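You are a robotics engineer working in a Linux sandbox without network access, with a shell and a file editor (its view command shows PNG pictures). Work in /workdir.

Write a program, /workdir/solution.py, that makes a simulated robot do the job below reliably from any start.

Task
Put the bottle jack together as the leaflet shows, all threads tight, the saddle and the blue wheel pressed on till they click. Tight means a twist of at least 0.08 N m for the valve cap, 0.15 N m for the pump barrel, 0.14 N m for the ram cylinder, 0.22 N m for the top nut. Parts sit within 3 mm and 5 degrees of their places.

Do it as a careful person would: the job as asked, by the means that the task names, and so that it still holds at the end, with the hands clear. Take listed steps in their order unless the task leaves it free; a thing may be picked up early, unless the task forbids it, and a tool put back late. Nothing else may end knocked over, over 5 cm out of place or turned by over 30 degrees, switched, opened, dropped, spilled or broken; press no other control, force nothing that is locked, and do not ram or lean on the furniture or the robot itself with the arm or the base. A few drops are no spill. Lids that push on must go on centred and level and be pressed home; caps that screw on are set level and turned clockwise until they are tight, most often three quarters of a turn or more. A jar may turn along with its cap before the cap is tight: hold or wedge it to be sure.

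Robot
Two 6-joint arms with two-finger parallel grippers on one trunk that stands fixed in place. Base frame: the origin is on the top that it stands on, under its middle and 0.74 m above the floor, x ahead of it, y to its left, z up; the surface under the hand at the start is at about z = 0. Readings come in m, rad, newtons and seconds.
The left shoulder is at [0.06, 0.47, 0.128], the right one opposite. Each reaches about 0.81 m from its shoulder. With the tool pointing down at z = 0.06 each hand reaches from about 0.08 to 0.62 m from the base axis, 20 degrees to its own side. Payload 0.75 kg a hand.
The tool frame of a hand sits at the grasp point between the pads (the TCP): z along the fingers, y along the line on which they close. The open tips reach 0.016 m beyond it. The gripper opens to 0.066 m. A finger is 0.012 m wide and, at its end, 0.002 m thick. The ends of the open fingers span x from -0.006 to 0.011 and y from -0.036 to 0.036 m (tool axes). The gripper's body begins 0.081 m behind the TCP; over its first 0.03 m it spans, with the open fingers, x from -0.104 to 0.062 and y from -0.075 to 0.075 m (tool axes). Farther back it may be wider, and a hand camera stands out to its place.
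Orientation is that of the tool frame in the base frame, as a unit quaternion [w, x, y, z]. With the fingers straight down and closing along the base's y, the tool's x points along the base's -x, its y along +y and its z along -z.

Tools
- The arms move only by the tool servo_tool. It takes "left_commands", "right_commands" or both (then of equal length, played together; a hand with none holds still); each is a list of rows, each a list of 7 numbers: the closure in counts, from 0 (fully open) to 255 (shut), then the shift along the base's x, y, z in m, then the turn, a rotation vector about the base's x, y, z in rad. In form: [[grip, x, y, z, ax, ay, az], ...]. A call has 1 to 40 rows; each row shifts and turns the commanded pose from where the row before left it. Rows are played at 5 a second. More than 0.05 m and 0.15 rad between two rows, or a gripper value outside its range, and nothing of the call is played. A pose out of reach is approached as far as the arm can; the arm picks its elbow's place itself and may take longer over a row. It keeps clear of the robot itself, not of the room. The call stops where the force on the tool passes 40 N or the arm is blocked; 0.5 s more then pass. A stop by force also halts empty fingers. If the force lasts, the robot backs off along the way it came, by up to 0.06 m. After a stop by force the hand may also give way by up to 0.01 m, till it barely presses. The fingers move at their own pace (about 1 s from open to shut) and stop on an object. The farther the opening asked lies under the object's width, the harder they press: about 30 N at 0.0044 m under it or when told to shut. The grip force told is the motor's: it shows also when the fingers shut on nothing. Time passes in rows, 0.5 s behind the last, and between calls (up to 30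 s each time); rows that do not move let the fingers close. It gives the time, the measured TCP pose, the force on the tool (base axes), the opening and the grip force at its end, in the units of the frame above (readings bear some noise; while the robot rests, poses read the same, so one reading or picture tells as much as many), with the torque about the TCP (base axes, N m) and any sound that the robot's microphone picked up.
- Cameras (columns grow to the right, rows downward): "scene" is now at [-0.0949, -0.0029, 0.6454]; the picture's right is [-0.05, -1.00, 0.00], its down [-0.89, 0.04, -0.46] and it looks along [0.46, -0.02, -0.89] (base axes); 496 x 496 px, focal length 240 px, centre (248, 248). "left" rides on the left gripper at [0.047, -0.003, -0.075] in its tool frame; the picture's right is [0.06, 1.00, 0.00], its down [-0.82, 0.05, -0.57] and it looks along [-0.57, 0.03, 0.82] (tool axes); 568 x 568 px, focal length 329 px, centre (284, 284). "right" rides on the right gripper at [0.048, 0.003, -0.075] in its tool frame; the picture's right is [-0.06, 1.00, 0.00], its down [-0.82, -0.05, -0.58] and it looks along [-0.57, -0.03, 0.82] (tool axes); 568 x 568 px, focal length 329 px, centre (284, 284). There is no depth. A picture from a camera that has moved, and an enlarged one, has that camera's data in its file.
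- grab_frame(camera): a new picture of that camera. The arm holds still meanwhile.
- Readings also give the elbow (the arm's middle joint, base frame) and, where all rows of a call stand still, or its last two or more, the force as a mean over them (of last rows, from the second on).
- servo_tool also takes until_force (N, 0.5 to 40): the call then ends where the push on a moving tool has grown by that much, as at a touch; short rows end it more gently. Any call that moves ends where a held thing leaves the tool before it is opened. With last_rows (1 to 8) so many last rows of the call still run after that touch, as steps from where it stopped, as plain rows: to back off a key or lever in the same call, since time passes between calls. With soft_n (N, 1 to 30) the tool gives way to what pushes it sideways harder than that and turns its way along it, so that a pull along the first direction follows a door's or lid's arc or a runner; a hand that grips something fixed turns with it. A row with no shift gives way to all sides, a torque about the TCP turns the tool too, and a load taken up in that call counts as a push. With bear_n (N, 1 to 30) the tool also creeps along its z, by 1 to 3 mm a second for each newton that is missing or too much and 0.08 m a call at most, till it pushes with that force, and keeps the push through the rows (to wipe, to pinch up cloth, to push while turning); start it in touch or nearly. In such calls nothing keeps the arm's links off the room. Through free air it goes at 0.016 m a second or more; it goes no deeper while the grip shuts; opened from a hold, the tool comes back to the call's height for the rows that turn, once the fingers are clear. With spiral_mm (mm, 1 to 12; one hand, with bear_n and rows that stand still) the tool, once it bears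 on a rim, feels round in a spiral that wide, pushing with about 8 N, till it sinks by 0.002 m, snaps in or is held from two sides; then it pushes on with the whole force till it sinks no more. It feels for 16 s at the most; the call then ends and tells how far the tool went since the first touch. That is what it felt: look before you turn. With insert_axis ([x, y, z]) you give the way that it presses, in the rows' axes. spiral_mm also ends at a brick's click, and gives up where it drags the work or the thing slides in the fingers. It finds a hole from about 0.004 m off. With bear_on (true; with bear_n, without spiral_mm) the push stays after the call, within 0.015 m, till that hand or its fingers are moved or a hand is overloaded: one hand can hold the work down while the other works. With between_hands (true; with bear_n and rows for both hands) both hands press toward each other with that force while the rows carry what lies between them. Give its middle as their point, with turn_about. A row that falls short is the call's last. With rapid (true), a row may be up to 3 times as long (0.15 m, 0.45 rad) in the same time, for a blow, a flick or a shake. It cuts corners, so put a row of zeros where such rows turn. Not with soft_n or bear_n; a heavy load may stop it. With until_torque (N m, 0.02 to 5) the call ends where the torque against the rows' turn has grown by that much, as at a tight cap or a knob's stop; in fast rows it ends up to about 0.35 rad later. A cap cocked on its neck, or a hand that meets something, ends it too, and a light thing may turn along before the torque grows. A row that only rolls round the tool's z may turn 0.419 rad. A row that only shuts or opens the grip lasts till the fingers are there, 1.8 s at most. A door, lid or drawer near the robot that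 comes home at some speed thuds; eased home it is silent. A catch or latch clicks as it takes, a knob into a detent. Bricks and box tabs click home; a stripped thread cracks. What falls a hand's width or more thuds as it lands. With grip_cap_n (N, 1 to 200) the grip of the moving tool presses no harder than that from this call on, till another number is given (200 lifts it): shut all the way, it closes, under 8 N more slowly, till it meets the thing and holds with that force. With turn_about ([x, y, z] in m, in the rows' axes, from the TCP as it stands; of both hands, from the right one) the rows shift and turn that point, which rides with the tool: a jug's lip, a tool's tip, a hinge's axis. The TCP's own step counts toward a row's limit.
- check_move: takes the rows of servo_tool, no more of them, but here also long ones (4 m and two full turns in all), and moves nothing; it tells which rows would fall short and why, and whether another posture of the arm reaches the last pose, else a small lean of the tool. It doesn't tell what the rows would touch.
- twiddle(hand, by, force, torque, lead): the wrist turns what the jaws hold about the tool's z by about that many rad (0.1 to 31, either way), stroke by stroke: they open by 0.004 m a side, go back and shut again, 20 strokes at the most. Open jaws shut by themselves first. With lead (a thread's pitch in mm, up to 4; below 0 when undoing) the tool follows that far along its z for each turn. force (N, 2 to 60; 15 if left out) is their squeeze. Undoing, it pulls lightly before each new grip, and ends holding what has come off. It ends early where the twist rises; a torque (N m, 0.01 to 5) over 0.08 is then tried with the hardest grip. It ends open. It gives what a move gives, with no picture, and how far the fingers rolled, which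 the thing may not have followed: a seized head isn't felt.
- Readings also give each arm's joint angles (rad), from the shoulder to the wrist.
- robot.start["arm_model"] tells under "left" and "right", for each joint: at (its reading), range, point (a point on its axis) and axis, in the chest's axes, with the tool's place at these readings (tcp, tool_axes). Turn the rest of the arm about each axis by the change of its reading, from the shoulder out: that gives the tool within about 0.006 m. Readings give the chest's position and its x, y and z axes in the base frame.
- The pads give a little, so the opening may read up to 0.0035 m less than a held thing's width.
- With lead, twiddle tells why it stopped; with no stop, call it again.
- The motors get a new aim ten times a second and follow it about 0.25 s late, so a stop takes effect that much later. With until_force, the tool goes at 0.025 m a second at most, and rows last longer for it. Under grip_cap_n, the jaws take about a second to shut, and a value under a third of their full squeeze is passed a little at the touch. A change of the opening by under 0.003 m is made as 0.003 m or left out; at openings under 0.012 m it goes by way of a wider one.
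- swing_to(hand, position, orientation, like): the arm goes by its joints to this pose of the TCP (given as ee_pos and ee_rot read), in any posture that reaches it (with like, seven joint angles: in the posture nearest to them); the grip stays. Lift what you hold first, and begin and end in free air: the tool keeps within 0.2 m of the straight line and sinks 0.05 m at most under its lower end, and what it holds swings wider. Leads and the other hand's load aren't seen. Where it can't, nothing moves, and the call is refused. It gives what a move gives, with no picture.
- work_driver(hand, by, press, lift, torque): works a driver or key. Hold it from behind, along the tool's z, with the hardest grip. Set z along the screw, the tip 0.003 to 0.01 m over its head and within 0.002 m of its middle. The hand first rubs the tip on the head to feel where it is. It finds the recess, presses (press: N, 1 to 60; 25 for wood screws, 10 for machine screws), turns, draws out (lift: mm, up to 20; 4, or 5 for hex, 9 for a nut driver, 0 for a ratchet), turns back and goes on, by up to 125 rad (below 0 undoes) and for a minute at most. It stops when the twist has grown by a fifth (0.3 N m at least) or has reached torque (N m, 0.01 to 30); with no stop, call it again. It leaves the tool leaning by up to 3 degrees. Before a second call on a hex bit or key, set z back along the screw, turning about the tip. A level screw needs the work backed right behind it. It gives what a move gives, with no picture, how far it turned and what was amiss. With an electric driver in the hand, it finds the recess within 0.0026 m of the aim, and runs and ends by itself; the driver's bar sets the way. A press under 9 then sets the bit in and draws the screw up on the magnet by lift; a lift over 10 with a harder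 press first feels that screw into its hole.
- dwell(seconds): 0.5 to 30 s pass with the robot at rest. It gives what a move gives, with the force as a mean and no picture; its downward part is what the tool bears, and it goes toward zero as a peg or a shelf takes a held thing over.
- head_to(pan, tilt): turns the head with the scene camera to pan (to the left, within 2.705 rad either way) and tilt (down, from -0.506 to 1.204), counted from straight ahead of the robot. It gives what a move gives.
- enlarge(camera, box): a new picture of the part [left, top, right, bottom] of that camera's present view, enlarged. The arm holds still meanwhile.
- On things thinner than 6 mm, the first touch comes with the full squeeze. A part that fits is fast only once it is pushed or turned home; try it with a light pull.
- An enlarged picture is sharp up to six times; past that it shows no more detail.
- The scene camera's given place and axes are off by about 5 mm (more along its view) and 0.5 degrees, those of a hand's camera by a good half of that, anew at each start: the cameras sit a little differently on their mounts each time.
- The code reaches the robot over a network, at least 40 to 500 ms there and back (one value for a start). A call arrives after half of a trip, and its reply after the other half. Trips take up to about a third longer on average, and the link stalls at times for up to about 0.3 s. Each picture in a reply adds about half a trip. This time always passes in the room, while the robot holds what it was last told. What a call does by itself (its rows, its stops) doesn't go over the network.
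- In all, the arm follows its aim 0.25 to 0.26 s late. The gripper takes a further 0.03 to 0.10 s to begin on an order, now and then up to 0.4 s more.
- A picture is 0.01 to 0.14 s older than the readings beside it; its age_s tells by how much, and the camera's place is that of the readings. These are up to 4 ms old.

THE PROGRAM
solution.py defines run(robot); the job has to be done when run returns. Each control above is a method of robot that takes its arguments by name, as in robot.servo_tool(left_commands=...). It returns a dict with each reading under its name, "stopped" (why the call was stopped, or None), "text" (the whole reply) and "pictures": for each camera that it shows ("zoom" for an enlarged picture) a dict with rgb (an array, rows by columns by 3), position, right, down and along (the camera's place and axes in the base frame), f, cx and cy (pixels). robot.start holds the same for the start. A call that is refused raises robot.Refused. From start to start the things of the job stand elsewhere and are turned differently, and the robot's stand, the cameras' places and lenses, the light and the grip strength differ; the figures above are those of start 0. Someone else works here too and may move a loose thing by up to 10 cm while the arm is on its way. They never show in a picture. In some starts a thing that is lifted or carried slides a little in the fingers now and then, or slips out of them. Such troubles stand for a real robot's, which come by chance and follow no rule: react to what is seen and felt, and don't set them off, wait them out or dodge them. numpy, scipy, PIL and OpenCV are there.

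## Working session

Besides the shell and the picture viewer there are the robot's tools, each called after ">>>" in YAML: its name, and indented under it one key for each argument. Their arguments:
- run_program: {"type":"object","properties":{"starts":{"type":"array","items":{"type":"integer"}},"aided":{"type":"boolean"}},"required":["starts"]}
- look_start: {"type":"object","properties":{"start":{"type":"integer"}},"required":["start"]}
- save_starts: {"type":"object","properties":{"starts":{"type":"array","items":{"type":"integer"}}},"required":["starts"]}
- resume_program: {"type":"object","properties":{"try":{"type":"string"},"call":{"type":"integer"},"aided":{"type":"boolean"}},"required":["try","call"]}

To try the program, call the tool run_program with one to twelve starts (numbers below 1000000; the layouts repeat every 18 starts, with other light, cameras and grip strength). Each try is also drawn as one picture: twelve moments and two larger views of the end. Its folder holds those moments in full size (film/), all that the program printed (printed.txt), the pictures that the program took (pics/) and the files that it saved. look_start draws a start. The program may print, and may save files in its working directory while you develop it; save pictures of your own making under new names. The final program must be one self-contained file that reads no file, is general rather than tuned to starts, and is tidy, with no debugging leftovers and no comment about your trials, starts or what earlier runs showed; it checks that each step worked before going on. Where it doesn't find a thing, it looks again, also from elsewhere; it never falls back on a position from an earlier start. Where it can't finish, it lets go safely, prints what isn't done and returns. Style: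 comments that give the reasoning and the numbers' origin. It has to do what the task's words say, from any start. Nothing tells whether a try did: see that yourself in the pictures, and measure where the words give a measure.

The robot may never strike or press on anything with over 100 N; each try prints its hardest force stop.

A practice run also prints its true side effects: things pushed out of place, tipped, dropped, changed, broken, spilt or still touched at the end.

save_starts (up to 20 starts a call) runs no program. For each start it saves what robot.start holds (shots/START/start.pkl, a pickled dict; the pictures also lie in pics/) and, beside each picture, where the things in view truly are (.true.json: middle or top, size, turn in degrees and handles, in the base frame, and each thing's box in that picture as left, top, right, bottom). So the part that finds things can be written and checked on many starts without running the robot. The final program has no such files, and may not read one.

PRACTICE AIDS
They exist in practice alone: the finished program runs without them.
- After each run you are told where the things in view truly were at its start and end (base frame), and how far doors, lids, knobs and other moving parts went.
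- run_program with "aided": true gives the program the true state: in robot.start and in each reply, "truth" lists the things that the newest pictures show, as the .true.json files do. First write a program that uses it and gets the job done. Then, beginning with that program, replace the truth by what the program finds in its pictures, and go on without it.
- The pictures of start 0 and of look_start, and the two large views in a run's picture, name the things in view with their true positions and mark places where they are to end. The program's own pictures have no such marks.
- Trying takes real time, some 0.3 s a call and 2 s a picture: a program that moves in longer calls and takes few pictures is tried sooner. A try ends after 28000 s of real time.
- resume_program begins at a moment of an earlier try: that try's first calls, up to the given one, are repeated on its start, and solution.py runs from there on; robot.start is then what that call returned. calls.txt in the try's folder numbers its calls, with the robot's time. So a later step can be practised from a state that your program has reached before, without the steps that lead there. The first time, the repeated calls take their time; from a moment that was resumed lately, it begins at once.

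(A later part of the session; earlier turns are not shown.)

```bash
cd /workdir/dev; cat m7*.py
```

```text
# ---------------------------------------------------------------- the bench and what is on it

class Thing:
    def __init__(self, kind, T):
        self.kind, self.T = kind, T
        self.fitted = []   # the solids of the parts that have been put on it
        self.either_way = kind in EITHER_WAY
        self.doubtful = False   # whether it may have fallen, and has not been seen from close up since

    @property
    def solids(self):
        return SHAPE[self.kind] + self.fitted

    @property
    def body(self):
        return self.solids, self.T

    @property
    def centre(self):
        return carry(self.T, middle(SHAPE[self.kind]))

    def overlaps(self, other):
        points = carry(inv(other.T) @ self.T, np.vstack([skin_of(self.kind), middle(SHAPE[self.kind])]))
        return min(solid.gaps(points).min() for solid in SHAPE[other.kind]) < -1.5 * MM


@functools.lru_cache(None)
def skin_of(kind):
    return np.vstack([solid.skin(8 * MM) for solid in SHAPE[kind]])


def seen_by(pic, bodies):
    return [(solids, inv(pic.T) @ T) for solids, T in bodies]


def heavy(arm):
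    return arm.load is not None and arm.load[0].kind in HEAVY


def upright(T):
    """The pose on the table that is nearest to T."""
    return pose([*T[:2, 3], 0], Z * yaw_of(T))


# Where a hand waits: outside the scene camera's view of the table.
PARKED = {side: joints_for(T, pose((0.25, T[1, 3], 0.28), DOWN)) for side, T in SHOULDER.items()}
# How far these are apt to be off, as the task gives it: the six joints, the camera's place and turn,
# and the shoulder's place and tilt.
ARM_DOUBT = np.array([2 * DEG] * 6 + [2.5 * MM] * 3 + [0.35 * DEG] * 3 + [2.5 * MM] * 3 + [0.45 * DEG] * 2)


def with_errors(arm, errors):
    """The joints' offsets, the camera's mount and the shoulder's pose for such a list of errors."""
    return errors[:6], nudged(arm.told_mount, errors[6:12]), nudged(SHOULDER[arm.side], [*errors[12:], 0])


def camera_at(arm, read, errors):
    offsets, mount, shoulder = with_errors(arm, errors)
    return tool_at(shoulder, read + offsets) @ mount


class Bench:
    """What is known of the table, and the ways to look at it and to move over it."""

    def __init__(self, robot):
        self.robot = robot
        self.arms = {side: Arm(robot, side) for side in SHOULDER}
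        self.base = Thing("base", None)
        self.loose = []
        self.fixtures = []
        self.to_fit = list(STEPS)
        self.placed = False              # whether the first of those parts has been left on its seat
        self.scene_error = np.zeros(3)   # by how much the scene camera misplaces things
        self.last_seen = None            # where the part was that went missing last
        self.refuted = []                # the things that were not there when a hand came for them
        self.lifted = set()              # the kinds of the parts that the hands have lifted

    def other(self, arm):
        return next(other for other in self.arms.values() if other is not arm)

    def bodies(self, without=()):
        return [thing.body for thing in [self.base, *self.loose, *self.fixtures] if thing.T is not None and thing not in without]

    def robot_bodies(self):
        return [(STAND, np.eye(4))] + [body for arm in self.arms.values() for body in arm_bodies(arm)]

    def missing(self):
        """The kinds of the parts that are still to be fitted and are not known to be anywhere."""
        wanted = collections.Counter(seat.kind for seat in self.to_fit[self.placed:])
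        wanted.subtract(thing.kind for thing in self.loose + [arm.load[0] for arm in self.arms.values() if arm.load])
        return list(wanted.elements())

    def room(self, arm, without=()):
        bodies = self.bodies(without) + arm_bodies(self.other(arm))
        # The head makes out the ram by its top alone, and can't before the leaflet or the wall.
        if "ram" in self.missing():
            bodies.append(([box(FINGER, -130, 300, -700, 700, 0, 140)], self.fixtures[0].T))
        return Room(arm, bodies)

    def travel(self, arm, q, margin=0.025):
        """Bring an arm through free air to these joint angles; the less room there is, the slower.
        A heavy part would swivel between the fingers if the hand were to tilt on the way."""
        load = carry(arm.load[1], skin_of(arm.load[0].kind)) if arm.load else None
        room = self.room(arm)
        for steady in (True, False)[not heavy(arm):]:
            for share, speed in ((1, 0.03), (0.5, 0.02), (0.25, 0.012)):
                way = room.way(arm.q, q, arm.width, load, margin * share, steady)
                if way is not None:
                    log("travel", arm.side, steady, share, len(way)) if share < 1 or heavy(arm) else None
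                    arm.jolted |= heavy(arm) and not steady
                    return arm.follow(way, speed)
        raise Trouble("there is no free way for the %s arm" % arm.side)

    @staticmethod
    def parked(arm):
        return np.linalg.norm((arm.T - tool_at(arm.shoulder, PARKED[arm.side]))[:3, 3]) < 0.05

    def park(self, *arms):
        for arm in arms:
            if not self.parked(arm):
                place = tool_at(arm.shoulder, PARKED[arm.side])[:3, 3]
                turned = (arm.joints(pose(place, turn(Z * yaw) @ arm.T[:3, :3])) for yaw in np.arange(0, FULL, 0.3))
                self.travel(arm, max(turned, key=leeway) if heavy(arm) else PARKED[arm.side])

    def views_of(self, arm, aim, near, far):
        """Joint angles from which the hand looks down at a point from so far, with the line of sight."""
        chance = np.random.default_rng(1)
        for _ in range(400):
            rot = turn(np.r_[chance.normal(size=2) * 0.45, 0]) @ turn(Z * chance.uniform(-np.pi, np.pi)) @ DOWN
            # The point is to be a little above the picture's middle, where the fingers don't hide it.
            point = carry(arm.mount, unit([0, -0.3, 1]) * chance.uniform(near, far))
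            q, sight = arm.joints(pose(aim - rot @ point, rot)), rot @ unit(point - arm.mount[:3, 3])
            if leeway(q) > 0 and sight[2] < -0.6:
                yield q, sight

    def go_and_look(self, arm, aim, far, along=-Z):
        """A picture of a point by that hand, taken as nearly along a direction as can be, or None."""
        self.park(self.other(arm))
        room = self.room(arm)
        for q, _ in sorted(self.views_of(arm, aim, far, far + 0.04),
                           key=lambda view: np.linalg.norm(view[1] - along) + 0.08 * np.abs(view[0] - arm.q).sum()):
            if room.clearance(q, OPEN) > 0.025:
                self.travel(arm, q)
                return arm.look()
        return None

    def nearer_arm(self, point):
        return self.arms["left" if point[1] > 0 else "right"]

    # ------------------------------------------------------------ finding things

    def overview(self):
        """The table as the scene camera sees it: as a whole, and put together from enlarged parts."""
        shot = self.robot.grab_frame(camera="scene")["pictures"]["scene"]
        side, size = int(0.5 * shot["f"]), shot["rgb"].shape[1]
        tiles = []
        for row, columns in enumerate(([-1.5, -0.5, 0.5], [-2, -1, 0, 1])):
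            top = int(shot["cy"] - 0.46 * shot["f"]) + row * side
            for column in columns:
                left = int(np.clip(shot["cx"] + column * side, 0, size - side))
                tiles.append(self.robot.enlarge(camera="scene", box=[left, top, left + side, top + side])["pictures"]["zoom"])
        pics = Picture(shot), mosaic(tiles)
        for pic in pics:
            pic.T = shifted(pic.T, -self.scene_error)
        return pics

    def hidden(self, pic, thing):
        """The share of a thing that lies behind others, or outside the picture."""
        points = carry(inv(pic.T) @ thing.T, skin_of(thing.kind))
        far = cast(seen_by(pic, self.robot_bodies() + self.bodies(without=[thing])), unit(points))[0]
        pixels = pic.pixels(points)
        return np.mean((far < np.linalg.norm(points, axis=1)) | ~pic.inside(pixels) | ~pic.colours(pixels[None])[0].any(axis=1))

    def take_stock(self, pic, any_rest):
        """Add to the loose things those of the missing ones that the picture shows."""
        known = self.bodies() + self.robot_bodies()
        free = open_table(pic, self.bodies(without=self.fixtures[1:]) + self.robot_bodies())   # rings lie on the rack
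        found = [(score, Thing(kind, T)) for kind in sorted(set(self.missing()))
                 for score, T in sightings(pic, SHAPE[kind], MAIN_HUE.get(kind, GREY), RESTS[kind][:None if any_rest else 1],
                                           free, seen_by(pic, known))]

        def merit(sighting):
            """A part that has never been lifted will hardly rest otherwise than it was laid out."""
            score, thing = sighting
            as_laid = np.allclose(thing.T[2], RESTS[thing.kind][0][0][2], atol=0.005)
            return score + as_laid * (0.02 if thing.kind in self.lifted else 0.08)

        def enough(thing):
            """The score that a sighting needs. The ram shows so little colour that much passes for it."""
            return 0.66 + 0.1 * (thing.kind == "ram") + 0.08 * sum(
                other.kind == thing.kind and np.linalg.norm(other.centre - thing.centre) < 0.04 for other in self.refuted)

        for score, thing in sorted(found, key=merit, reverse=True):
            if (score > enough(thing) and thing.kind in self.missing() and self.hidden(pic, thing) < 0.6
                    and not any(thing.overlaps(t) or t.overlaps(thing) for t in self.loose)):
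                self.loose.append(thing)
                thing.doubtful = any_rest
                thing.score = score  # DEV
        log("stock", self.missing(), pic=pic, things=[(t.kind, t.T, getattr(t, "score", 0)) for t in self.loose], base=self.base.T)

    def inspect(self, thing):
        """Tell from close up, and a little from the side, how a thing rests. What was seen before holds if that fails."""
        arm = self.nearer_arm(thing.centre)
        pic = self.go_and_look(arm, thing.centre, 0.17, unit(unit(thing.centre - arm.shoulder[:3, 3]) - 2 * Z))
        self.loose.remove(thing)
        if pic is not None:
            self.take_stock(pic, any_rest=True)
        if thing.kind in self.missing():
            self.loose.append(thing)
        for other in self.loose:
            other.doubtful &= np.linalg.norm(other.centre - thing.centre) > 0.05

    def find_base(self, pic):
        free = open_table(pic, self.robot_bodies() + [self.fixtures[0].body])
        found = sightings(pic, self.base.solids, RED, RESTS["base"], free)
        log("base found", [round(score, 2) for score, _ in found[:3]])
        if not found or found[0][0] < 0.55:
            raise Trouble("the base is not to be seen")
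        self.base.T = found[0][1]

    def survey(self):
        """Clear the view, find the leaflet, the base and the parts, and learn the arms' errors."""
        # The hands start over everything, and the straight way to the side leads up and off the leaflet.
        for arm in self.arms.values():
            arm.line_to(tool_at(arm.shoulder, PARKED[arm.side]), speed=0.03)
        for pan, tilt in ((0, 1.05), (0.15, 1.0), (-0.15, 1.1)):
            self.robot.head_to(pan=pan, tilt=tilt)
            whole, close = self.overview()
            self.fixtures = [Thing("leaflet", find_leaflet(whole))]
            with contextlib.suppress(Trouble):
                self.find_base(close)
                break
        else:
            raise Trouble("the base is not to be seen")
        self.take_stock(close, any_rest=False)
        self.place_rack()
        seen = self.base.T
        self.calibrate()
        # The hands now know the base's place better than the head's camera does. More than
        # that camera can be off by means that the base has been moved meanwhile.
        if np.linalg.norm((seen - self.base.T)[:3, 3]) < 0.02:
            self.scene_error = (seen - self.base.T)[:3, 3]
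        for thing in self.loose + self.fixtures:
            thing.T = shifted(thing.T, -self.scene_error)
        self.search(any_rest=False)

    def still_there(self, pic, thing):
        """Whether the picture shows a thing at its place, give or take the camera's error, or can't tell."""
        others = seen_by(pic, self.robot_bodies() + self.bodies(without=[thing]))
        reach = 0.015 * pic.f / np.linalg.norm(thing.centre - pic.T[:3, 3])
        return self.hidden(pic, thing) > 0.4 or settle(pic, thing.solids, thing.T, reach, others)[0] > 0.6

    def refresh(self):
        """Look the table over again with the head, for whatever has been moved or has fallen."""
        self.park(*self.arms.values())
        pic = self.overview()[1]
        base_stays = self.still_there(pic, self.base)
        gone = [thing for thing in self.loose if not self.still_there(pic, thing)]
        log("refresh", base_stays, [thing.kind for thing in gone])
        self.loose = [thing for thing in self.loose if thing not in gone]
        if not base_stays:
            self.find_base(pic)
        self.take_stock(pic, any_rest=True)

    def search(self, any_rest):
        """Look over the table with the hands for what is missing, nearest to where it was last."""
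        spots = [np.array([x, y, 0]) for y in (0.37, 0.13, -0.13, -0.37) for x in (0.48, 0.3, 0.12)]
        if self.last_seen is not None:
            spots.sort(key=lambda spot: np.linalg.norm(spot - self.last_seen))
        for spot in spots:
            pic = self.go_and_look(self.nearer_arm(spot), spot, 0.3) if self.missing() else None
            if pic is not None:
                self.take_stock(pic, any_rest)
        self.place_rack()

    def place_rack(self):
        """The rack has the table's colour, so its pose is taken from the three rings on it."""
        rings = [thing for thing in self.loose if thing.kind in ("seal", "washer") and thing.T[2, 3] > 0.01]
        for count in (3, 2) if len(self.fixtures) == 1 else ():
            trials = []
            for spots, some in itertools.product(itertools.permutations(RACK, count), itertools.combinations(rings, count)):
                if all(ring.kind == kind for ring, (kind, _) in zip(some, spots)):
                    model, seen = np.array([at for _, at in spots]) * MM, np.array([ring.centre for ring in some])
                    (x, y, _), (u, v, _) = (model - model.mean(axis=0)).T, (seen - seen.mean(axis=0)).T
                    T = pose(seen.mean(axis=0) * [1, 1, 0], Z * np.arctan2(x @ v - y @ u, x @ u + y @ v)) @ pose(-model.mean(axis=0))
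                    trials.append((np.abs(carry(T, model) - seen)[:, :2].max(), T))
            miss, T = min(trials, key=lambda trial: trial[0], default=(np.inf, None))
            if miss < 0.01:
                return self.fixtures.append(Thing("rack", T))

    # ------------------------------------------------------------ the base, and the arms' errors

    def base_in(self, pic, arm):
        """The base's pose in the camera's axes and how sure that is, when it may be centimetres
        and several degrees from where it is thought to be."""
        solids, best = self.base.solids, (0, None, None)
        others = seen_by(pic, self.bodies(without=[self.base])) + arm.in_view()
        for roll in (0, -5 * DEG, 5 * DEG):
            T = inv(pic.T) @ self.base.T
            sight = unit(carry(T, middle(solids)))
            T = pose(rot=sight * roll) @ T
            T = pose(rot=swing(sight, pic.rays(best_shift(pic, solids, T, 0.25 * pic.f, others)[1]))) @ T
            for reach in (20, 10, 5):
                T, share, info = fit(pic, solids, T, [0.015] * 3 + [0.1] * 3, others, reach)
            if share > best[0]:
                best = share, T, info
            if share > 0.6:
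                break
        return best

    def measure_base(self):
        """Take the base's place anew from a look by the nearer hand."""
        arm = self.nearer_arm(self.base.centre)
        pic = self.go_and_look(arm, self.base.centre, 0.25)
        share, seen, _ = self.base_in(pic, arm) if pic else (0, None, None)
        log("measure base", share, share and step_between(self.base.T, pic.T @ seen) * ([1e3] * 3 + [1 / DEG] * 3))
        if share > 0.4:
            self.base.T = upright(pic.T @ seen)

    def telling_views(self, arm, count):
        """Joint angles from which the base is seen so as to tell the most about the arm's errors."""
        room, offers = self.room(arm), []
        for far in (0.27, 0.34):
            for q, _ in self.views_of(arm, carry(self.base.T, [0, 0, 0.03]), far - 0.08, far) if len(offers) < 2 * count else ():
                if room.clearance(q, OPEN, enough=0.05) > 0.045:
                    camera = camera_at(arm, q, 0 * ARM_DOUBT)
                    J = np.array([step_between(camera, camera_at(arm, q, 1e-4 * e)) / 1e-4 for e in np.eye(len(ARM_DOUBT))])
                    J = np.c_[J.T, step_map(inv(self.base.T) @ camera)[:, [0, 1, 5]]]
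                    offers.append((q, J.T @ np.diag(1 / np.square([0.5 * MM] * 3 + [0.003] * 3)) @ J))
        known, chosen = np.diag(1 / np.r_[ARM_DOUBT, [0.02] * 3] ** 2), []
        for _ in range(min(count, len(offers))):
            q, info = offers.pop(int(np.argmax([np.linalg.slogdet(known + info)[1] for _, info in offers])))
            known, chosen = known + info, chosen + [q]
        return sorted(chosen, key=lambda q: q[5])

    def solve_arms(self, views):
        """The arms' errors and the base's poses that explain the views, and what is left unexplained. A view
        is (arm, angles as read, the base in the camera's axes, weights, number of the base's place)."""
        guess, size = self.base.T, 2 * len(ARM_DOUBT)
        doubt = np.r_[ARM_DOUBT, ARM_DOUBT, [0.1, 0.1, 1] * (views[-1][4] + 1)]

        def unpack(x):
            x = x * doubt
            return (dict(zip(self.arms.values(), x[:size].reshape(2, -1))),
                    [nudged(guess, [dx, dy, 0, 0, 0, yaw]) for dx, dy, yaw in x[size:].reshape(-1, 3)])

        def misses(x):
            errors, bases = unpack(x)
            return np.concatenate([weights @ step_between(seen, inv(camera_at(arm, read, errors[arm])) @ bases[place])
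                                   for arm, read, seen, weights, place in views] + [x])

        result = least_squares(misses, np.zeros(len(doubt)), method="lm", ftol=1e-4)
        return *unpack(result.x), 2 * result.cost

    def calibrate(self):
        """Look at the base from several sides with each hand, and work out the arms' errors from that."""
        views, cost, place = [], 0, 0
        for arm in self.arms.values():
            for q in self.telling_views(arm, 7):
                self.travel(arm, q, margin=0.045)
                pic = arm.look()
                share, seen, info = self.base_in(pic, arm)
                log("view", arm.side, share, q, pic=pic, seen=seen)
                if share < 0.5:
                    self.park(arm)
                    self.find_base(self.overview()[1])
                    continue
                # The joints' readings have steps of 1.5 mrad, which bounds what a view can tell.
                floor = step_map(inv(seen)) @ np.diag([0.3 * MM] * 3 + [0.0012] * 3)
                weights = np.linalg.cholesky(np.linalg.inv(np.linalg.inv(info) + floor @ floor.T)).T
                result = self.solve_arms(views + [(arm, arm.read, seen, weights, place)])
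                if result[2] > cost + 80:   # far more than the six numbers of a view may add: the base was moved
                    place += 1
                    result = self.solve_arms(views + [(arm, arm.read, seen, weights, place)])
                views.append((arm, arm.read, seen, weights, place))
                errors, bases, cost = result
                self.base.T = bases[-1]
                for each in self.arms.values():
                    each.offsets, each.mount, each.shoulder = with_errors(each, errors[each])
                log("  cost", cost, place, arm.offsets / DEG, errors[arm][6:] * 1e3, self.base.T[:2, 3] * 1e3, yaw_of(self.base.T) / DEG)
            self.park(arm)
            if sum(view[0] is arm for view in views) < 4:
                raise Trouble("the %s hand does not see the base well" % arm.side)
```

```bash
cd /workdir/dev; sed -n 1,470p m9*.py
```

```text
# ---------------------------------------------------------------- handling things

SPRINGINESS = 0.87 * MM   # how far the aim lies beyond a touch for each newton
TIPS = np.array([3, 0, 16.6]) * MM   # the middle between the fingertips, in the tool's axes


class Hands(Bench):
    """Taking things up, setting them down and sliding the base."""

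    def lookout(self, arm, thing, tool):
        """Joint angles from which to look at a thing before it is taken: on the way in, unless the
        view from there is too flat or too close to tell where it lies."""
        room, poses = self.room(arm), [drawn_back(tool, 0.07)]
        for far, lean in itertools.product((0.19, 0.25), (0, 0.3, -0.3, 0.6, -0.6)):
            rot = turn(tool[:3, 1] * lean) @ swing(tool[:3, 2], -Z) @ tool[:3, :3]
            poses.append(pose(thing.centre - rot @ carry(arm.mount, [0, -0.2 * far, far]), rot))
        for T in poses:
            camera, q = T @ arm.mount, arm.joints(T)
            seen = carry(inv(camera) @ thing.T, skin_of(thing.kind))
            if (unit(thing.centre - camera[:3, 3])[2] < -0.7 and np.mean(np.abs(seen[:, :2] / seen[:, 2:]).max(axis=1) < 0.8) > 0.9
                    and (T is poses[0] or leeway(q) > 0 and room.clearance(q, OPEN) > 0.015)):
                return q
        return arm.joints(poses[0])

    def refind(self, arm, thing, tool):
        """Correct a loose thing's pose from a picture by the hand that is to take it."""
        solids, found = SHAPE[thing.kind], False
        self.travel(arm, self.lookout(arm, thing, tool))
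        for again in (False, True):
            pic = self.go_and_look(arm, thing.centre, 0.22) if again else arm.look()
            if pic is None:
                break
            others = seen_by(pic, self.bodies(without=[thing])) + arm.in_view()
            reach = 0.025 * pic.f / np.linalg.norm(thing.centre - pic.T[:3, 3])
            (score, T), margin = settle(pic, solids, thing.T, reach, others), 1
            # From afar or end on, the ends of these are hard to tell apart.
            if thing.kind == "barrel" or thing.kind in ("lever", "ram") and abs(T[2, 2]) < 0.5:
                other_way = settle(pic, solids, spun(solids, T, HALF) if abs(T[2, 2]) < 0.5 else T @ overturned(41), 6, others)
                log("other way", other_way[0])
                margin = abs(other_way[0] - score)
                if other_way[0] > score + 0.02:
                    score, T = other_way
            log("refind", thing.kind, score, (T - thing.T)[:3, 3] * 1e3, turn_of(T @ inv(thing.T))[2] / DEG, pic=pic, kind=thing.kind, T=T, width=arm.width, mount=arm.mount)
            # From the side, the ram may be seen before the leaflet, which is as grey as it is.
            if score > (0.72 if thing.kind == "ram" and not again else 0.62):
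                thing.T, found = T, True
                if margin > 0.035:
                    break
        if not found:
            self.loose.remove(thing)
            self.refuted.append(thing)
            raise Trouble("the %s is not where it was" % thing.kind)

    @staticmethod
    def seal_in_hand(arm, pic, held, twists, slide):
        """How well a seal is seen near that pose in the fingers, and its pose there. It may have
        slid by some mm, and rolled about its wall by about one of these angles, far side up."""
        fingers, pads = arm.in_view(load=False), inv(held) @ pose(PAD)

        def fitted(start, twist, swivel, reaches):
            T = prior = start @ pads @ pose(rot=np.array([twist, swivel, 0]) * DEG) @ inv(pads)
            for reach in reaches:
                T, share, _ = fit(pic, SHAPE["seal"], T, [slide * MM] * 3 + [5 * DEG] * 3, fingers, reach, prior, pads)
            return share, T

        trials = [fitted(inv(arm.mount) @ held, -np.sign(held[1, 3]) * twist, 0, (12, 7, 4)) for twist in twists]
        # The fit is apt to catch on the wrong one of the ring's close edges, which leaves the share under 0.68.
        for _ in range(4):
            share, T = max(trials, key=lambda trial: trial[0])
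            trials += [fitted(T, *turns, (7, 4)) for turns in ((5, 0), (-5, 0), (0, 6), (0, -6)) if share < 0.68]
        log("seal in hand", share, arm.width * 1e3, step_between(pose(PAD), arm.mount @ T @ pads) * ([1e3] * 3 + [1 / DEG] * 3), pic=pic, kind="seal", held=held, seen=arm.mount @ T, mount=arm.mount, width=arm.width)
        return share, arm.mount @ T

    def check_seal(self, arm, pic):
        """Correct the seal's pose in the fingers, and tell whether it has left the one that it was meant to have."""
        thing, held = arm.load
        share, seen = self.seal_in_hand(arm, pic, held, (0, 10, 20, 30, 40), 2)
        arm.load = thing, seen if share > 0.55 else held
        return share < 0.55 or seen[:3, 2] @ inv(hold_on(arm.hold))[:3, 2] < np.cos(12 * DEG)

    def check_load(self, arm, pic):
        """Correct the load's pose in the fingers, and tell whether it has swivelled between
        them. It is taken to have moved only where that fits the picture clearly better."""
        thing, held = arm.load
        if thing.kind == "seal":
            return self.check_seal(arm, pic)
        prior, pads, fingers = inv(arm.mount) @ held, inv(held) @ pose(PAD), arm.in_view(load=False)
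        solids = SHAPE[thing.kind]

        whole = Outline(pic, solids, prior, fingers).weight.sum() + 1e-9

        def fitted(start, slide, swivel, reaches):
            T, doubt = start, [slide * MM, min(slide, 1.2) * 0.6 * MM, slide * MM, min(swivel, 1) * DEG, swivel * DEG, min(swivel, 1) * DEG]
            for reach in reaches:
                T, share, _ = fit(pic, solids, T, doubt, fingers, reach, start, pads)
            # A quarter of any outline finds edges by chance, and a pose that shows less of it proves less.
            return (share - 0.25) * min(1, Outline(pic, solids, T, fingers).weight.sum() / whole), T

        first, trials = fitted(prior, 0.7, 0.4, (6, 4)), [fitted(prior, 3, 3 if heavy(arm) else 1, (20, 10, 4))]
        # The flutes on the wheel's rim would pass for its edges at a swivel.
        if first[0] < 0.35 and arm.jolted and thing.kind != "wheel":
            trials += [fitted(prior @ pads @ pose(rot=Y * swivel * DEG) @ inv(pads), 2, 6, (10, 4)) for swivel in range(-40, 41, 8)]
        elif first[0] < 0.35:
            trials += [fitted(shifted(prior, -pic.T[2, :3] * by), 3, 1, (10, 4)) for by in (0.005, 0.01)]
        second = max(trials, key=lambda trial: trial[0])
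        seen = arm.mount @ (second if second[0] > first[0] + 0.08 else first)[1]
        log("load", thing.kind, arm.jolted, arm.width * 1e3, *[(round(s, 2), step_between(pose(PAD), arm.mount @ T @ pads) * ([1e3] * 3 + [1 / DEG] * 3)) for s, T in (first, second)], pic=pic, kind=thing.kind, held=held, seen=seen, mount=arm.mount, width=arm.width)
        arm.load = thing, seen
        swivel = wrap(np.arctan2(seen[0, 2], -seen[2, 2]) - arm.hold.lean)
        if abs(swivel) > 5 * DEG:
            arm.hold = arm.hold._replace(lean=arm.hold.lean + swivel)
        return abs(swivel) > 5 * DEG

    def check_base(self, arm, pic, earlier=None):
        """Correct the base's place. Gives its pose as seen from here, which takes in what the arm's own is still
        off by. From close up there may be too little of it to see; what was seen just before then holds."""
        others = seen_by(pic, self.bodies(without=[self.base])) + arm.in_view()
        T = prior = inv(pic.T) @ self.base.T
        if len(Outline(pic, self.base.solids, T, others).points) < 60:
            log("base out of view")
            return self.base.T
        for reach in (12, 5):
            T, share, _ = fit(pic, self.base.solids, T, [4 * MM, 4 * MM, 1.5 * MM, 0.3 * DEG, 0.3 * DEG, 2 * DEG], others, reach, prior)
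        seen = pic.T @ T
        log("base", share, step_between(self.base.T, seen) * ([1e3] * 3 + [1 / DEG] * 3), pic=pic, Tc=T, mount=arm.mount, width=arm.width, n=len(self.to_fit))
        if share < 0.35:
            if earlier is None:
                raise Trouble("the base is not where it was")
            return earlier
        self.base.T = upright(seen)
        return seen

    def close_on(self, arm, tool, kind, without=()):
        """Go in to a hold, with the fingers as far open as there is room for, and close them."""
        width, room = HOLDS[kind][0] * MM, self.room(arm, without)
        way = [arm.joints(drawn_back(tool, by)) for by in (0, 0.015)]
        arm.open_to(width + next((more for more in (0.018, 0.013) if all(
            room.clearance(q, min(OPEN, width + more), enough=MM, table=False) >= MM for q in way)), 0.008))
        if arm.off(drawn_back(tool, 0.07), TIPS) > 0.022:
            self.travel(arm, arm.joints(drawn_back(tool, 0.07)))
        arm.line_to(drawn_back(tool, 0.025))
        arm.settle_at(drawn_back(tool, 0.025), 2.5 * MM)
        arm.settle_at(tool, 0.8 * MM)
        arm.settle_at(tool, 1.5 * MM)
        log("at hold", step_between(tool, arm.T) * 1e3)
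        if kind in RINGS and arm.hold.station == FLUSH:   # a millimetre over the table, the tips would slip off it
            self.bear(arm, -Z, 6, 2)
        # Under the full squeeze the fingers' edges would sink into a seal; 2 mm under its width gives some 12 N.
        arm.grip(0 if kind != "seal" else 0.004 if arm.hold.cant else 0.0025)
        log("gripped", arm.width * 1e3, step_between(tool, arm.T) * 1e3)

    def pick(self, thing, move):
        """Take a thing up, unless it turns out to lie so differently that the
        move has to be planned anew. A seal that hangs askew is put back."""
        arm, width = move.arm, HOLDS[thing.kind][0] * MM
        thing.T, arm.hold, arm.jolted = move.start.T, move.hold, False
        self.park(self.other(arm))
        arm.open_to(width + 0.018)
        self.refind(arm, thing, move.take)
        hold = inv(move.start.T) @ move.take
        site = Site({arm: self.room(arm, [thing])}, thing.kind, thing.T)
        strain, way = site.strain(arm, thing.T @ hold)
        if strain == np.inf or site.squeeze(arm, way) == np.inf or np.linalg.norm(turn_of(inv(move.start.T) @ thing.T)) > 0.5:
            return False
        self.close_on(arm, thing.T @ hold, thing.kind, [thing])
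        self.loose.remove(thing)
        self.lifted.add(thing.kind)
        if abs(arm.width - width) > min(3.5 * MM, 0.7 * width):
            raise Trouble("the fingers did not close on the %s" % thing.kind)
        held = inv(arm.T) @ thing.T
        # The fingers have brought it into the middle between them.
        arm.load = thing, shifted(held, -Y * carry(held, carry(hold, PAD))[1])
        self.ease(arm)
        # The first millimetres go slowly and straight, off the washer's peg and clear of the neighbours.
        start = arm.T
        for height in (0.006, 0.013):
            arm.step_to(shifted(start, Z * height))
        # Under a load the arm trails its aim by centimetres.
        arm.settle_at(shifted(start, Z * 0.04), 6 * MM)
        if thing.kind == "seal" and self.check_seal(arm, arm.look()):
            self.set_down(arm)
        return arm.load is not None

    def aim(self, arm, S, tool):
        """The tool's pose that puts its load at S, turned about the load's axis so as to be like tool."""
        thing, held = arm.load
        spin = yaw_of(inv(S) @ tool @ held)
        if thing.kind == "lever":
            spin = np.round(spin / HALF) * HALF
        return S @ pose(rot=Z * spin) @ inv(held)

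    def bear(self, arm, way, force, seconds=1.0, **options):
        arm.push = -way[2] * force
        return arm.play([STILL] * round(seconds * 5), bear_n=force, insert_axis=[float(v) for v in way], **options)

    @staticmethod
    def wriggle(arm, tool, sink, wide=None):
        """Lower the aim, and bring the load over where it is with the tool at that pose; with wide, sweep it to and fro about there, by up
        to so many mm along the tool's x and y. Only the wrist goes sideways, as the big joints jump by millimetres when they turn back."""
        times = np.linspace(0, 1, 4 if wide is None else 41)[:, None]
        marks = np.sqrt(np.sin(HALF * times)) * np.sin(FULL * times * (6, 5)) * (0 if wide is None else wide * MM)
        marks[1:] += ((tool - arm.T) @ arm.load[1])[:2, 3] @ arm.T[:2, :2]
        steps = np.diff(marks, axis=0) @ arm.T[:3, :2].T
        return arm.play(np.c_[steps - Z * sink / len(steps), np.cross(arm.T[:3, 2], steps) / HAND])

    def press(self, arm, tool, force, done=lambda: False):
        """Press straight down over a pose of the tool, up to a force. Bearing down strays by a millimetre
        for each 4 N, so it goes in steps that take that out. Gives how far over that pose the hand gets."""
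        wound = np.zeros(6)
        for _ in range(24):
            if done() or arm.force[2] > force:
                break
            wound += arm.step_to(shifted(tool, Z * ((arm.T - tool)[2, 3] - 0.003)))
            log("press", (arm.T - tool)[:3, 3] * 1e3, arm.force)
        arm.play([STILL] * 4)
        height = (arm.T - tool)[2, 3]
        arm.shift_aim(-wound)
        return height

    def ease(self, arm):
        """Take the downward push off, so that the hand doesn't lurch when it opens. What the
        reading has beyond the push that was asked for is the joints' friction."""
        push, arm.push = min(arm.force[2], arm.push + 1), 0
        if push > 2:
            arm.play([np.r_[Z * push * SPRINGINESS, 0, 0, 0]])

    def let_go(self, arm):
        self.ease(arm)
        load, arm.load, width = arm.load, None, arm.width
        if load or arm.closure == 255:
            arm.grip(opening(width))
        log("let go", arm.T[:3, 3] * 1e3, arm.force)
        if load and load[0].kind == "seal":
            self.shed_seal(arm, shifted(load[1], Y * np.sign(load[1][1, 3]) * (arm.width - width) / 2))
        self.draw_back(arm)

    def shed_seal(self, arm, held):
        """Rubber may cling to the finger inside it, at that pose. Its weight peels
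        it off by and by, so the hand waits at its place till it is seen to be gone."""
        start = arm.T
        for _ in range(6):
            for by in (0.005, 0.012):
                arm.step_to(drawn_back(start, by))
            share, held = self.seal_in_hand(arm, arm.look(), held, (0, -12, -24, -36), 1)
            if share < 0.6:
                return
            arm.settle_at(start)
            arm.play([STILL] * 40)

    def draw_back(self, arm):
        # The first millimetres go in steps, as the hand strays sideways when it sets off.
        start, room = arm.T, self.room(arm)
        for by in (0.005, 0.012):
            arm.step_to(drawn_back(start, by))
        ends = [q for q in (arm.joints(drawn_back(start, by)) for by in (0.045, 0.065, 0.085)) if leeway(q) > -0.05]
        if ends:
            arm.line_to(tool_at(arm.shoulder, next((q for q in ends if room.clearance(q, arm.width) > 0.012), ends[-1])))

    def put(self, arm, S, tool):
        """Set the load down on the table."""
        thing, _ = arm.load
        self.travel(arm, arm.joints(shifted(self.aim(arm, S, tool), Z * 0.04)))
        self.check_load(arm, arm.look())
        tool = self.aim(arm, S, tool)
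        arm.line_to(shifted(tool, Z * 0.012), speed=0.012)
        arm.settle_at(shifted(tool, Z * 0.003), 1.5 * MM)
        reply = self.bear(arm, -Z, 2, 1.4)
        log("put", state(arm, tool, Z, reply))
        thing.T = shifted(S, ((arm.T @ arm.load[1])[:3, 3] - S[:3, 3]) * [1, 1, 0])
        self.loose.append(thing)
        self.let_go(arm)

    def set_down(self, arm):
        """Set the load down wherever that is easiest. A seal goes back on its rack if it can. On the table the
        fingertips stand out beyond a ring, and it falls that little; the washer then lies flat, however it was tipped."""
        (thing, _), rooms = arm.load, {arm: self.room(arm)}
        if thing.kind == "washer":
            arm.hold, arm.jolted = arm.hold._replace(lean=0), False
            arm.load = thing, inv(hold_on(arm.hold))
        racked = [Site(rooms, thing.kind, thing.T)] if thing.kind == "seal" and thing.T[2, 3] > 0.01 else []
        station, lean, _, cant, _ = arm.hold
        lift = (FLUSH - station + 6 * abs(np.sin(lean)) + 8 * abs(np.sin(cant))) * MM if thing.kind in RINGS else 0
        for sites, fall in ((racked, 0), (stages(rooms, thing.kind, [arm.T[:3, 3]], lift), lift)):
            cost, tool, site = min(((*site.best(arm, arm.hold), site) for site in sites),
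                                   key=lambda offer: offer[0], default=(np.inf, None, None))
            if cost < np.inf:
                self.put(arm, site.T, tool)
                thing.T = shifted(thing.T, -Z * fall)
                return
        raise Trouble("there is no place to set the %s down" % thing.kind)

    def rake(self, thing):
        """Push a thing that no hand can take toward free room where one can, with closed
        fingers, and not as it has been tried before. It has to be looked for anew then."""
        skin, centre = carry(thing.T, skin_of(thing.kind)), thing.centre * [1, 1, 0]
        rooms = rooms_of(self, self.bodies(without=[thing]))

        def promise(way):
            room = sum(rooms[self.arms["left"]].gap(skin + way @ Y * far, table=False) for far in (0.01, 0.04, 0.06))
            inward = way @ Y @ unit(X * 0.3 - centre)
            return room + 0.015 * inward + 0.06 * Site(rooms, thing.kind, shifted(thing.T, way @ Y * 0.04)).workable()

        ways = sorted((turn(Z * yaw) for yaw in np.arange(0, FULL, FULL / 16)), key=promise, reverse=True)
        shares = (0.8, 0.55) if thing.T[2, 2] < -0.5 else (0.55, 0.75)   # what stands on its head is pushed over
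        for way, share, cant, lean, roll, arm in itertools.product(ways[:9], shares, (0, 25, -25), (0, 30, -30), (0, HALF), rooms):
            height, (across, along, up) = share * skin[:, 2].max(), ((skin - centre) @ way).T
            # The fingers' backs slope by one in two.
            behind = np.min((along - (up - height) / 2)[(up > height - 2 * MM) & (np.abs(across) < 0.012)], initial=0) - 3 * MM
            tool = pose(centre + way @ [0, behind, height], way @ turn(Z * roll) @ DOWN @ turn(X * cant * DEG) @ turn(Y * lean * DEG)) @ pose(-TIPS)
            path = [shifted(tool, Z * 0.05), tool, shifted(tool, way @ Y * 0.045)]
            if not arm.mishaps_at(tool, 0.02) and all(leeway(q) > 0 and rooms[arm].clearance(q, 0, enough=MM) > 0 for q in map(arm.joints, path)):
                arm.mishaps.append(tool)
                log("rake", thing.kind, arm.side, way @ Y, share, cant, lean, roll, behind * 1e3)
                self.park(self.other(arm))
                arm.grip(0.002)
                self.travel(arm, arm.joints(path[0]))
                for by in (0.02, 0):
                    arm.settle_at(shifted(tool, Z * by))
                self.loose.remove(thing)
                arm.line_to(path[2], speed=0.004)
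                self.draw_back(arm)
                raise Trouble("the %s had to be pushed out of its corner" % thing.kind)
        raise Trouble("no hand can get at the %s" % thing.kind)

    def set_aside(self, thing, places):
        """Take one step toward getting a thing clear of the base at these places."""
        thing = blocker(self, thing, None) or thing
        move = move_aside(self, thing, places)
        if move is None:
            self.rake(thing)
        log("aside", thing.kind, move.cost, move.arm.side, move.goal.T[:3, 3] * 1e3)
        if self.pick(thing, move):
            self.put(move.arm, move.goal.T, move.leave)

    def slide_base(self, slide):
        """Pull the base along by its post. The aim is always a centimetre ahead, so it runs on till the base follows."""
        arm = slide.arm
        self.park(self.other(arm))
        arm.open_to(0.05)
        self.travel(arm, arm.joints(drawn_back(self.base.T @ slide.hold, 0.07)))
        start = upright(self.check_base(arm, arm.look()))
        self.close_on(arm, start @ slide.hold, "base")
        if abs(arm.width - HOLDS["base"][0] * MM) > 6 * MM and abs(arm.width - 0.023) > 3.5 * MM:
            raise Trouble("the fingers did not close on the base's post")
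        hold, scale = inv(start) @ arm.T, np.array([1, 1, 0, 0, 0, 0.1])
        whole = row_between(start, slide.goal) * scale
        length, wound = np.linalg.norm(whole), np.zeros(6)
        # Pulling up by some 9 N takes that much off the table's friction.
        arm.play([np.r_[Z * 0.008, 0, 0, 0]])
        for _ in range(2):
            for _ in range(10 + int(length / 0.003)):
                self.base.T = upright(arm.T @ inv(hold))
                done = row_between(start, self.base.T) * scale @ whole / length
                if done > length - 0.002:
                    break
                wound += arm.step_to(between(start, slide.goal, min(1, (max(done, 0) + 0.01) / length)) @ hold)
                log("drag", done * 1e3, step_between(slide.goal, arm.T @ inv(hold)) * ([1e3] * 3 + [1 / DEG] * 3), arm.force, arm.width * 1e3)
            # The post twists in the fingers by some degrees, which has to be made up for.
            pic = arm.look()
            share, seen, _ = self.base_in(pic, arm)
            log("dragged", share, step_between(slide.goal, pic.T @ seen) * ([1e3] * 3 + [1 / DEG] * 3))
            if share > 0.45:
                self.base.T = upright(pic.T @ seen)
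                hold = inv(self.base.T) @ arm.T
        arm.shift_aim(-wound)
        arm.play([np.r_[-Z * 0.008, 0, 0, 0]])
        self.let_go(arm)
        self.measure_base()

    def place_base(self):
        """See to it that the base stands where the arms reach all of it and the handle has room."""
        for _ in range(3):
            slide = None if suits(self, self.base.T, 1.7, 0.006) else best_slide(self)
            if slide is None:
                return
            log("slide", slide.arm.side, slide.cost, (slide.goal - self.base.T)[:2, 3], wrap(yaw_of(slide.goal) - yaw_of(self.base.T)) / DEG, [t.kind for t in slide.in_the_way(self)])
            for _ in range(12):
                for thing in slide.in_the_way(self)[:1]:
                    self.set_aside(thing, slide.places)
            if slide.in_the_way(self):
                raise Trouble("the base's way can't be cleared")
            self.slide_base(slide)


# ---------------------------------------------------------------- the job

PATIENCE = 7200   # seconds after which no step is tried anew; the job takes about a third of that


def tipped(off, height, tilt):
    """The poses of a ring that is so many mm off its seat and over it, and hangs down by so many degrees, to six sides."""
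    return [pose(rot=Z * side) @ pose((off * MM, 0, height * MM), Y * tilt * DEG) for side in np.arange(0, FULL, FULL / 6)]


# How a part may lie at its seat without being home, in the seat's axes. A seal lies level on its spigot, is jammed on it or
# hangs down on one side; the washer leans on its stud; the lever is short of the fork's back, or has its nose on top of it.
AMISS = {"seal": [pose(Z * 0.01), *tipped(2, 3.5, 8), *tipped(5.5, 3.5, 14)], "washer": tipped(3.5, 9.7, 44),
         "lever": [*(pose(Z * by * MM) for by in (5, 9, 13)), pose((-0.024, 0, 0.0067), Y * 24 * DEG)]}


class Job(Hands):

    def fetch(self, seat):
        """Take a part for that seat, by way of the table if need be. Gives the arm, and its tool's pose at the seat."""
        for arm in self.arms.values():
            if arm.load:
                site = seat_site({arm: Room(arm, self.bodies())}, seat, self.base)
                cost, tool = site.best(arm, arm.hold) if arm.load[0].kind == seat.kind else (np.inf, None)
                if cost < np.inf:
                    return arm, tool
                self.set_down(arm)
        for _ in range(12):
            things = [thing for thing in self.loose if thing.kind == seat.kind]
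            if not things:
                raise Trouble("the %s is not to be seen" % seat.kind)
            thing = min(things, key=lambda thing: np.linalg.norm(thing.centre - self.base.centre))
            if thing.doubtful:
                self.inspect(thing)
                continue
            other = blocker(self, thing, seat)
            if other:
                self.set_aside(other, [self.base.T])
                continue
            move = first_move(self, thing, seat)
            if move is None:
                if not seat_site(rooms_of(self, self.bodies(without=[thing])), seat, self.base).workable():
                    raise Trouble("no hand can get at its seat")
                self.rake(thing)
            log("plan", seat.kind, move.cost, move.arm.side, "tilts", [round(np.arccos(np.clip(-T[2, 2], -1, 1)) / DEG) for T in (move.take, move.leave)], "to", move.goal.T[:3, 3] * 1e3, "cam", (inv(self.base.T) @ move.leave)[:2, 0], "hold", move.hold)
            if self.pick(thing, move):
                if move.goal.seat:
                    return move.arm, move.leave
                self.put(move.arm, move.goal.T, move.leave)
        raise Trouble("the %s can't be taken" % seat.kind)

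    def bring(self, arm, seat, tool):
        """Bring the load to just before its seat. Gives the tool's pose with it seated."""
        out = self.base.T[:3, :3] @ seat.way
        self.park(self.other(arm))
        self.travel(arm, arm.joints(shifted(self.aim(arm, self.base.T @ seat.entry, tool), out * (seat.clear + 0.024))))
        base, frail = None, seat.kind in FRAIL
        for back in (seat.clear + 0.017, seat.depth + 0.006, seat.depth + 0.002) if frail else (seat.clear + 0.012, seat.depth + 0.002):
            pic = arm.look()
            swivelled = self.check_load(arm, pic)
            base = self.check_base(arm, pic, base)
            tool = self.aim(arm, base @ seat.entry, tool)
            if swivelled and not seat_site({arm: self.room(arm)}, seat, self.base).admits(arm, tool):
                raise Trouble("the %s has swivelled in the fingers" % seat.kind)
            (self.lower if frail and back < seat.clear + 0.012 else self.advance)(arm, tool, out, back)
        for _ in range(0 if frail else 4):
            left, aside = self.miss(arm, tool, out)
            if aside > 0.5 * MM:
                arm.step_to(shifted(tool, out * max(left - 0.5 * MM, seat.depth + 0.7 * MM)))
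                log("trim", state(arm, tool, out))
        return tool

    @staticmethod
    def miss(arm, tool, out):
        """How far the load's leading end is from where it is with the tool at that pose: along the way in, and across it."""
        end = arm.load[1][:3, 3]
        off = carry(arm.T, end) - carry(tool, end)
        return off @ out, np.linalg.norm(np.cross(off, out))

    def advance(self, arm, tool, out, back, tries=2):
        """Go in till the tool is that far back from a pose. Steps that all go the same way leave the joints' friction
        as it is, so each takes out what the last one strayed by. It ends where the hand doesn't follow."""
        left, stuck = self.miss(arm, tool, out)[0], 0
        for _ in range(40):
```

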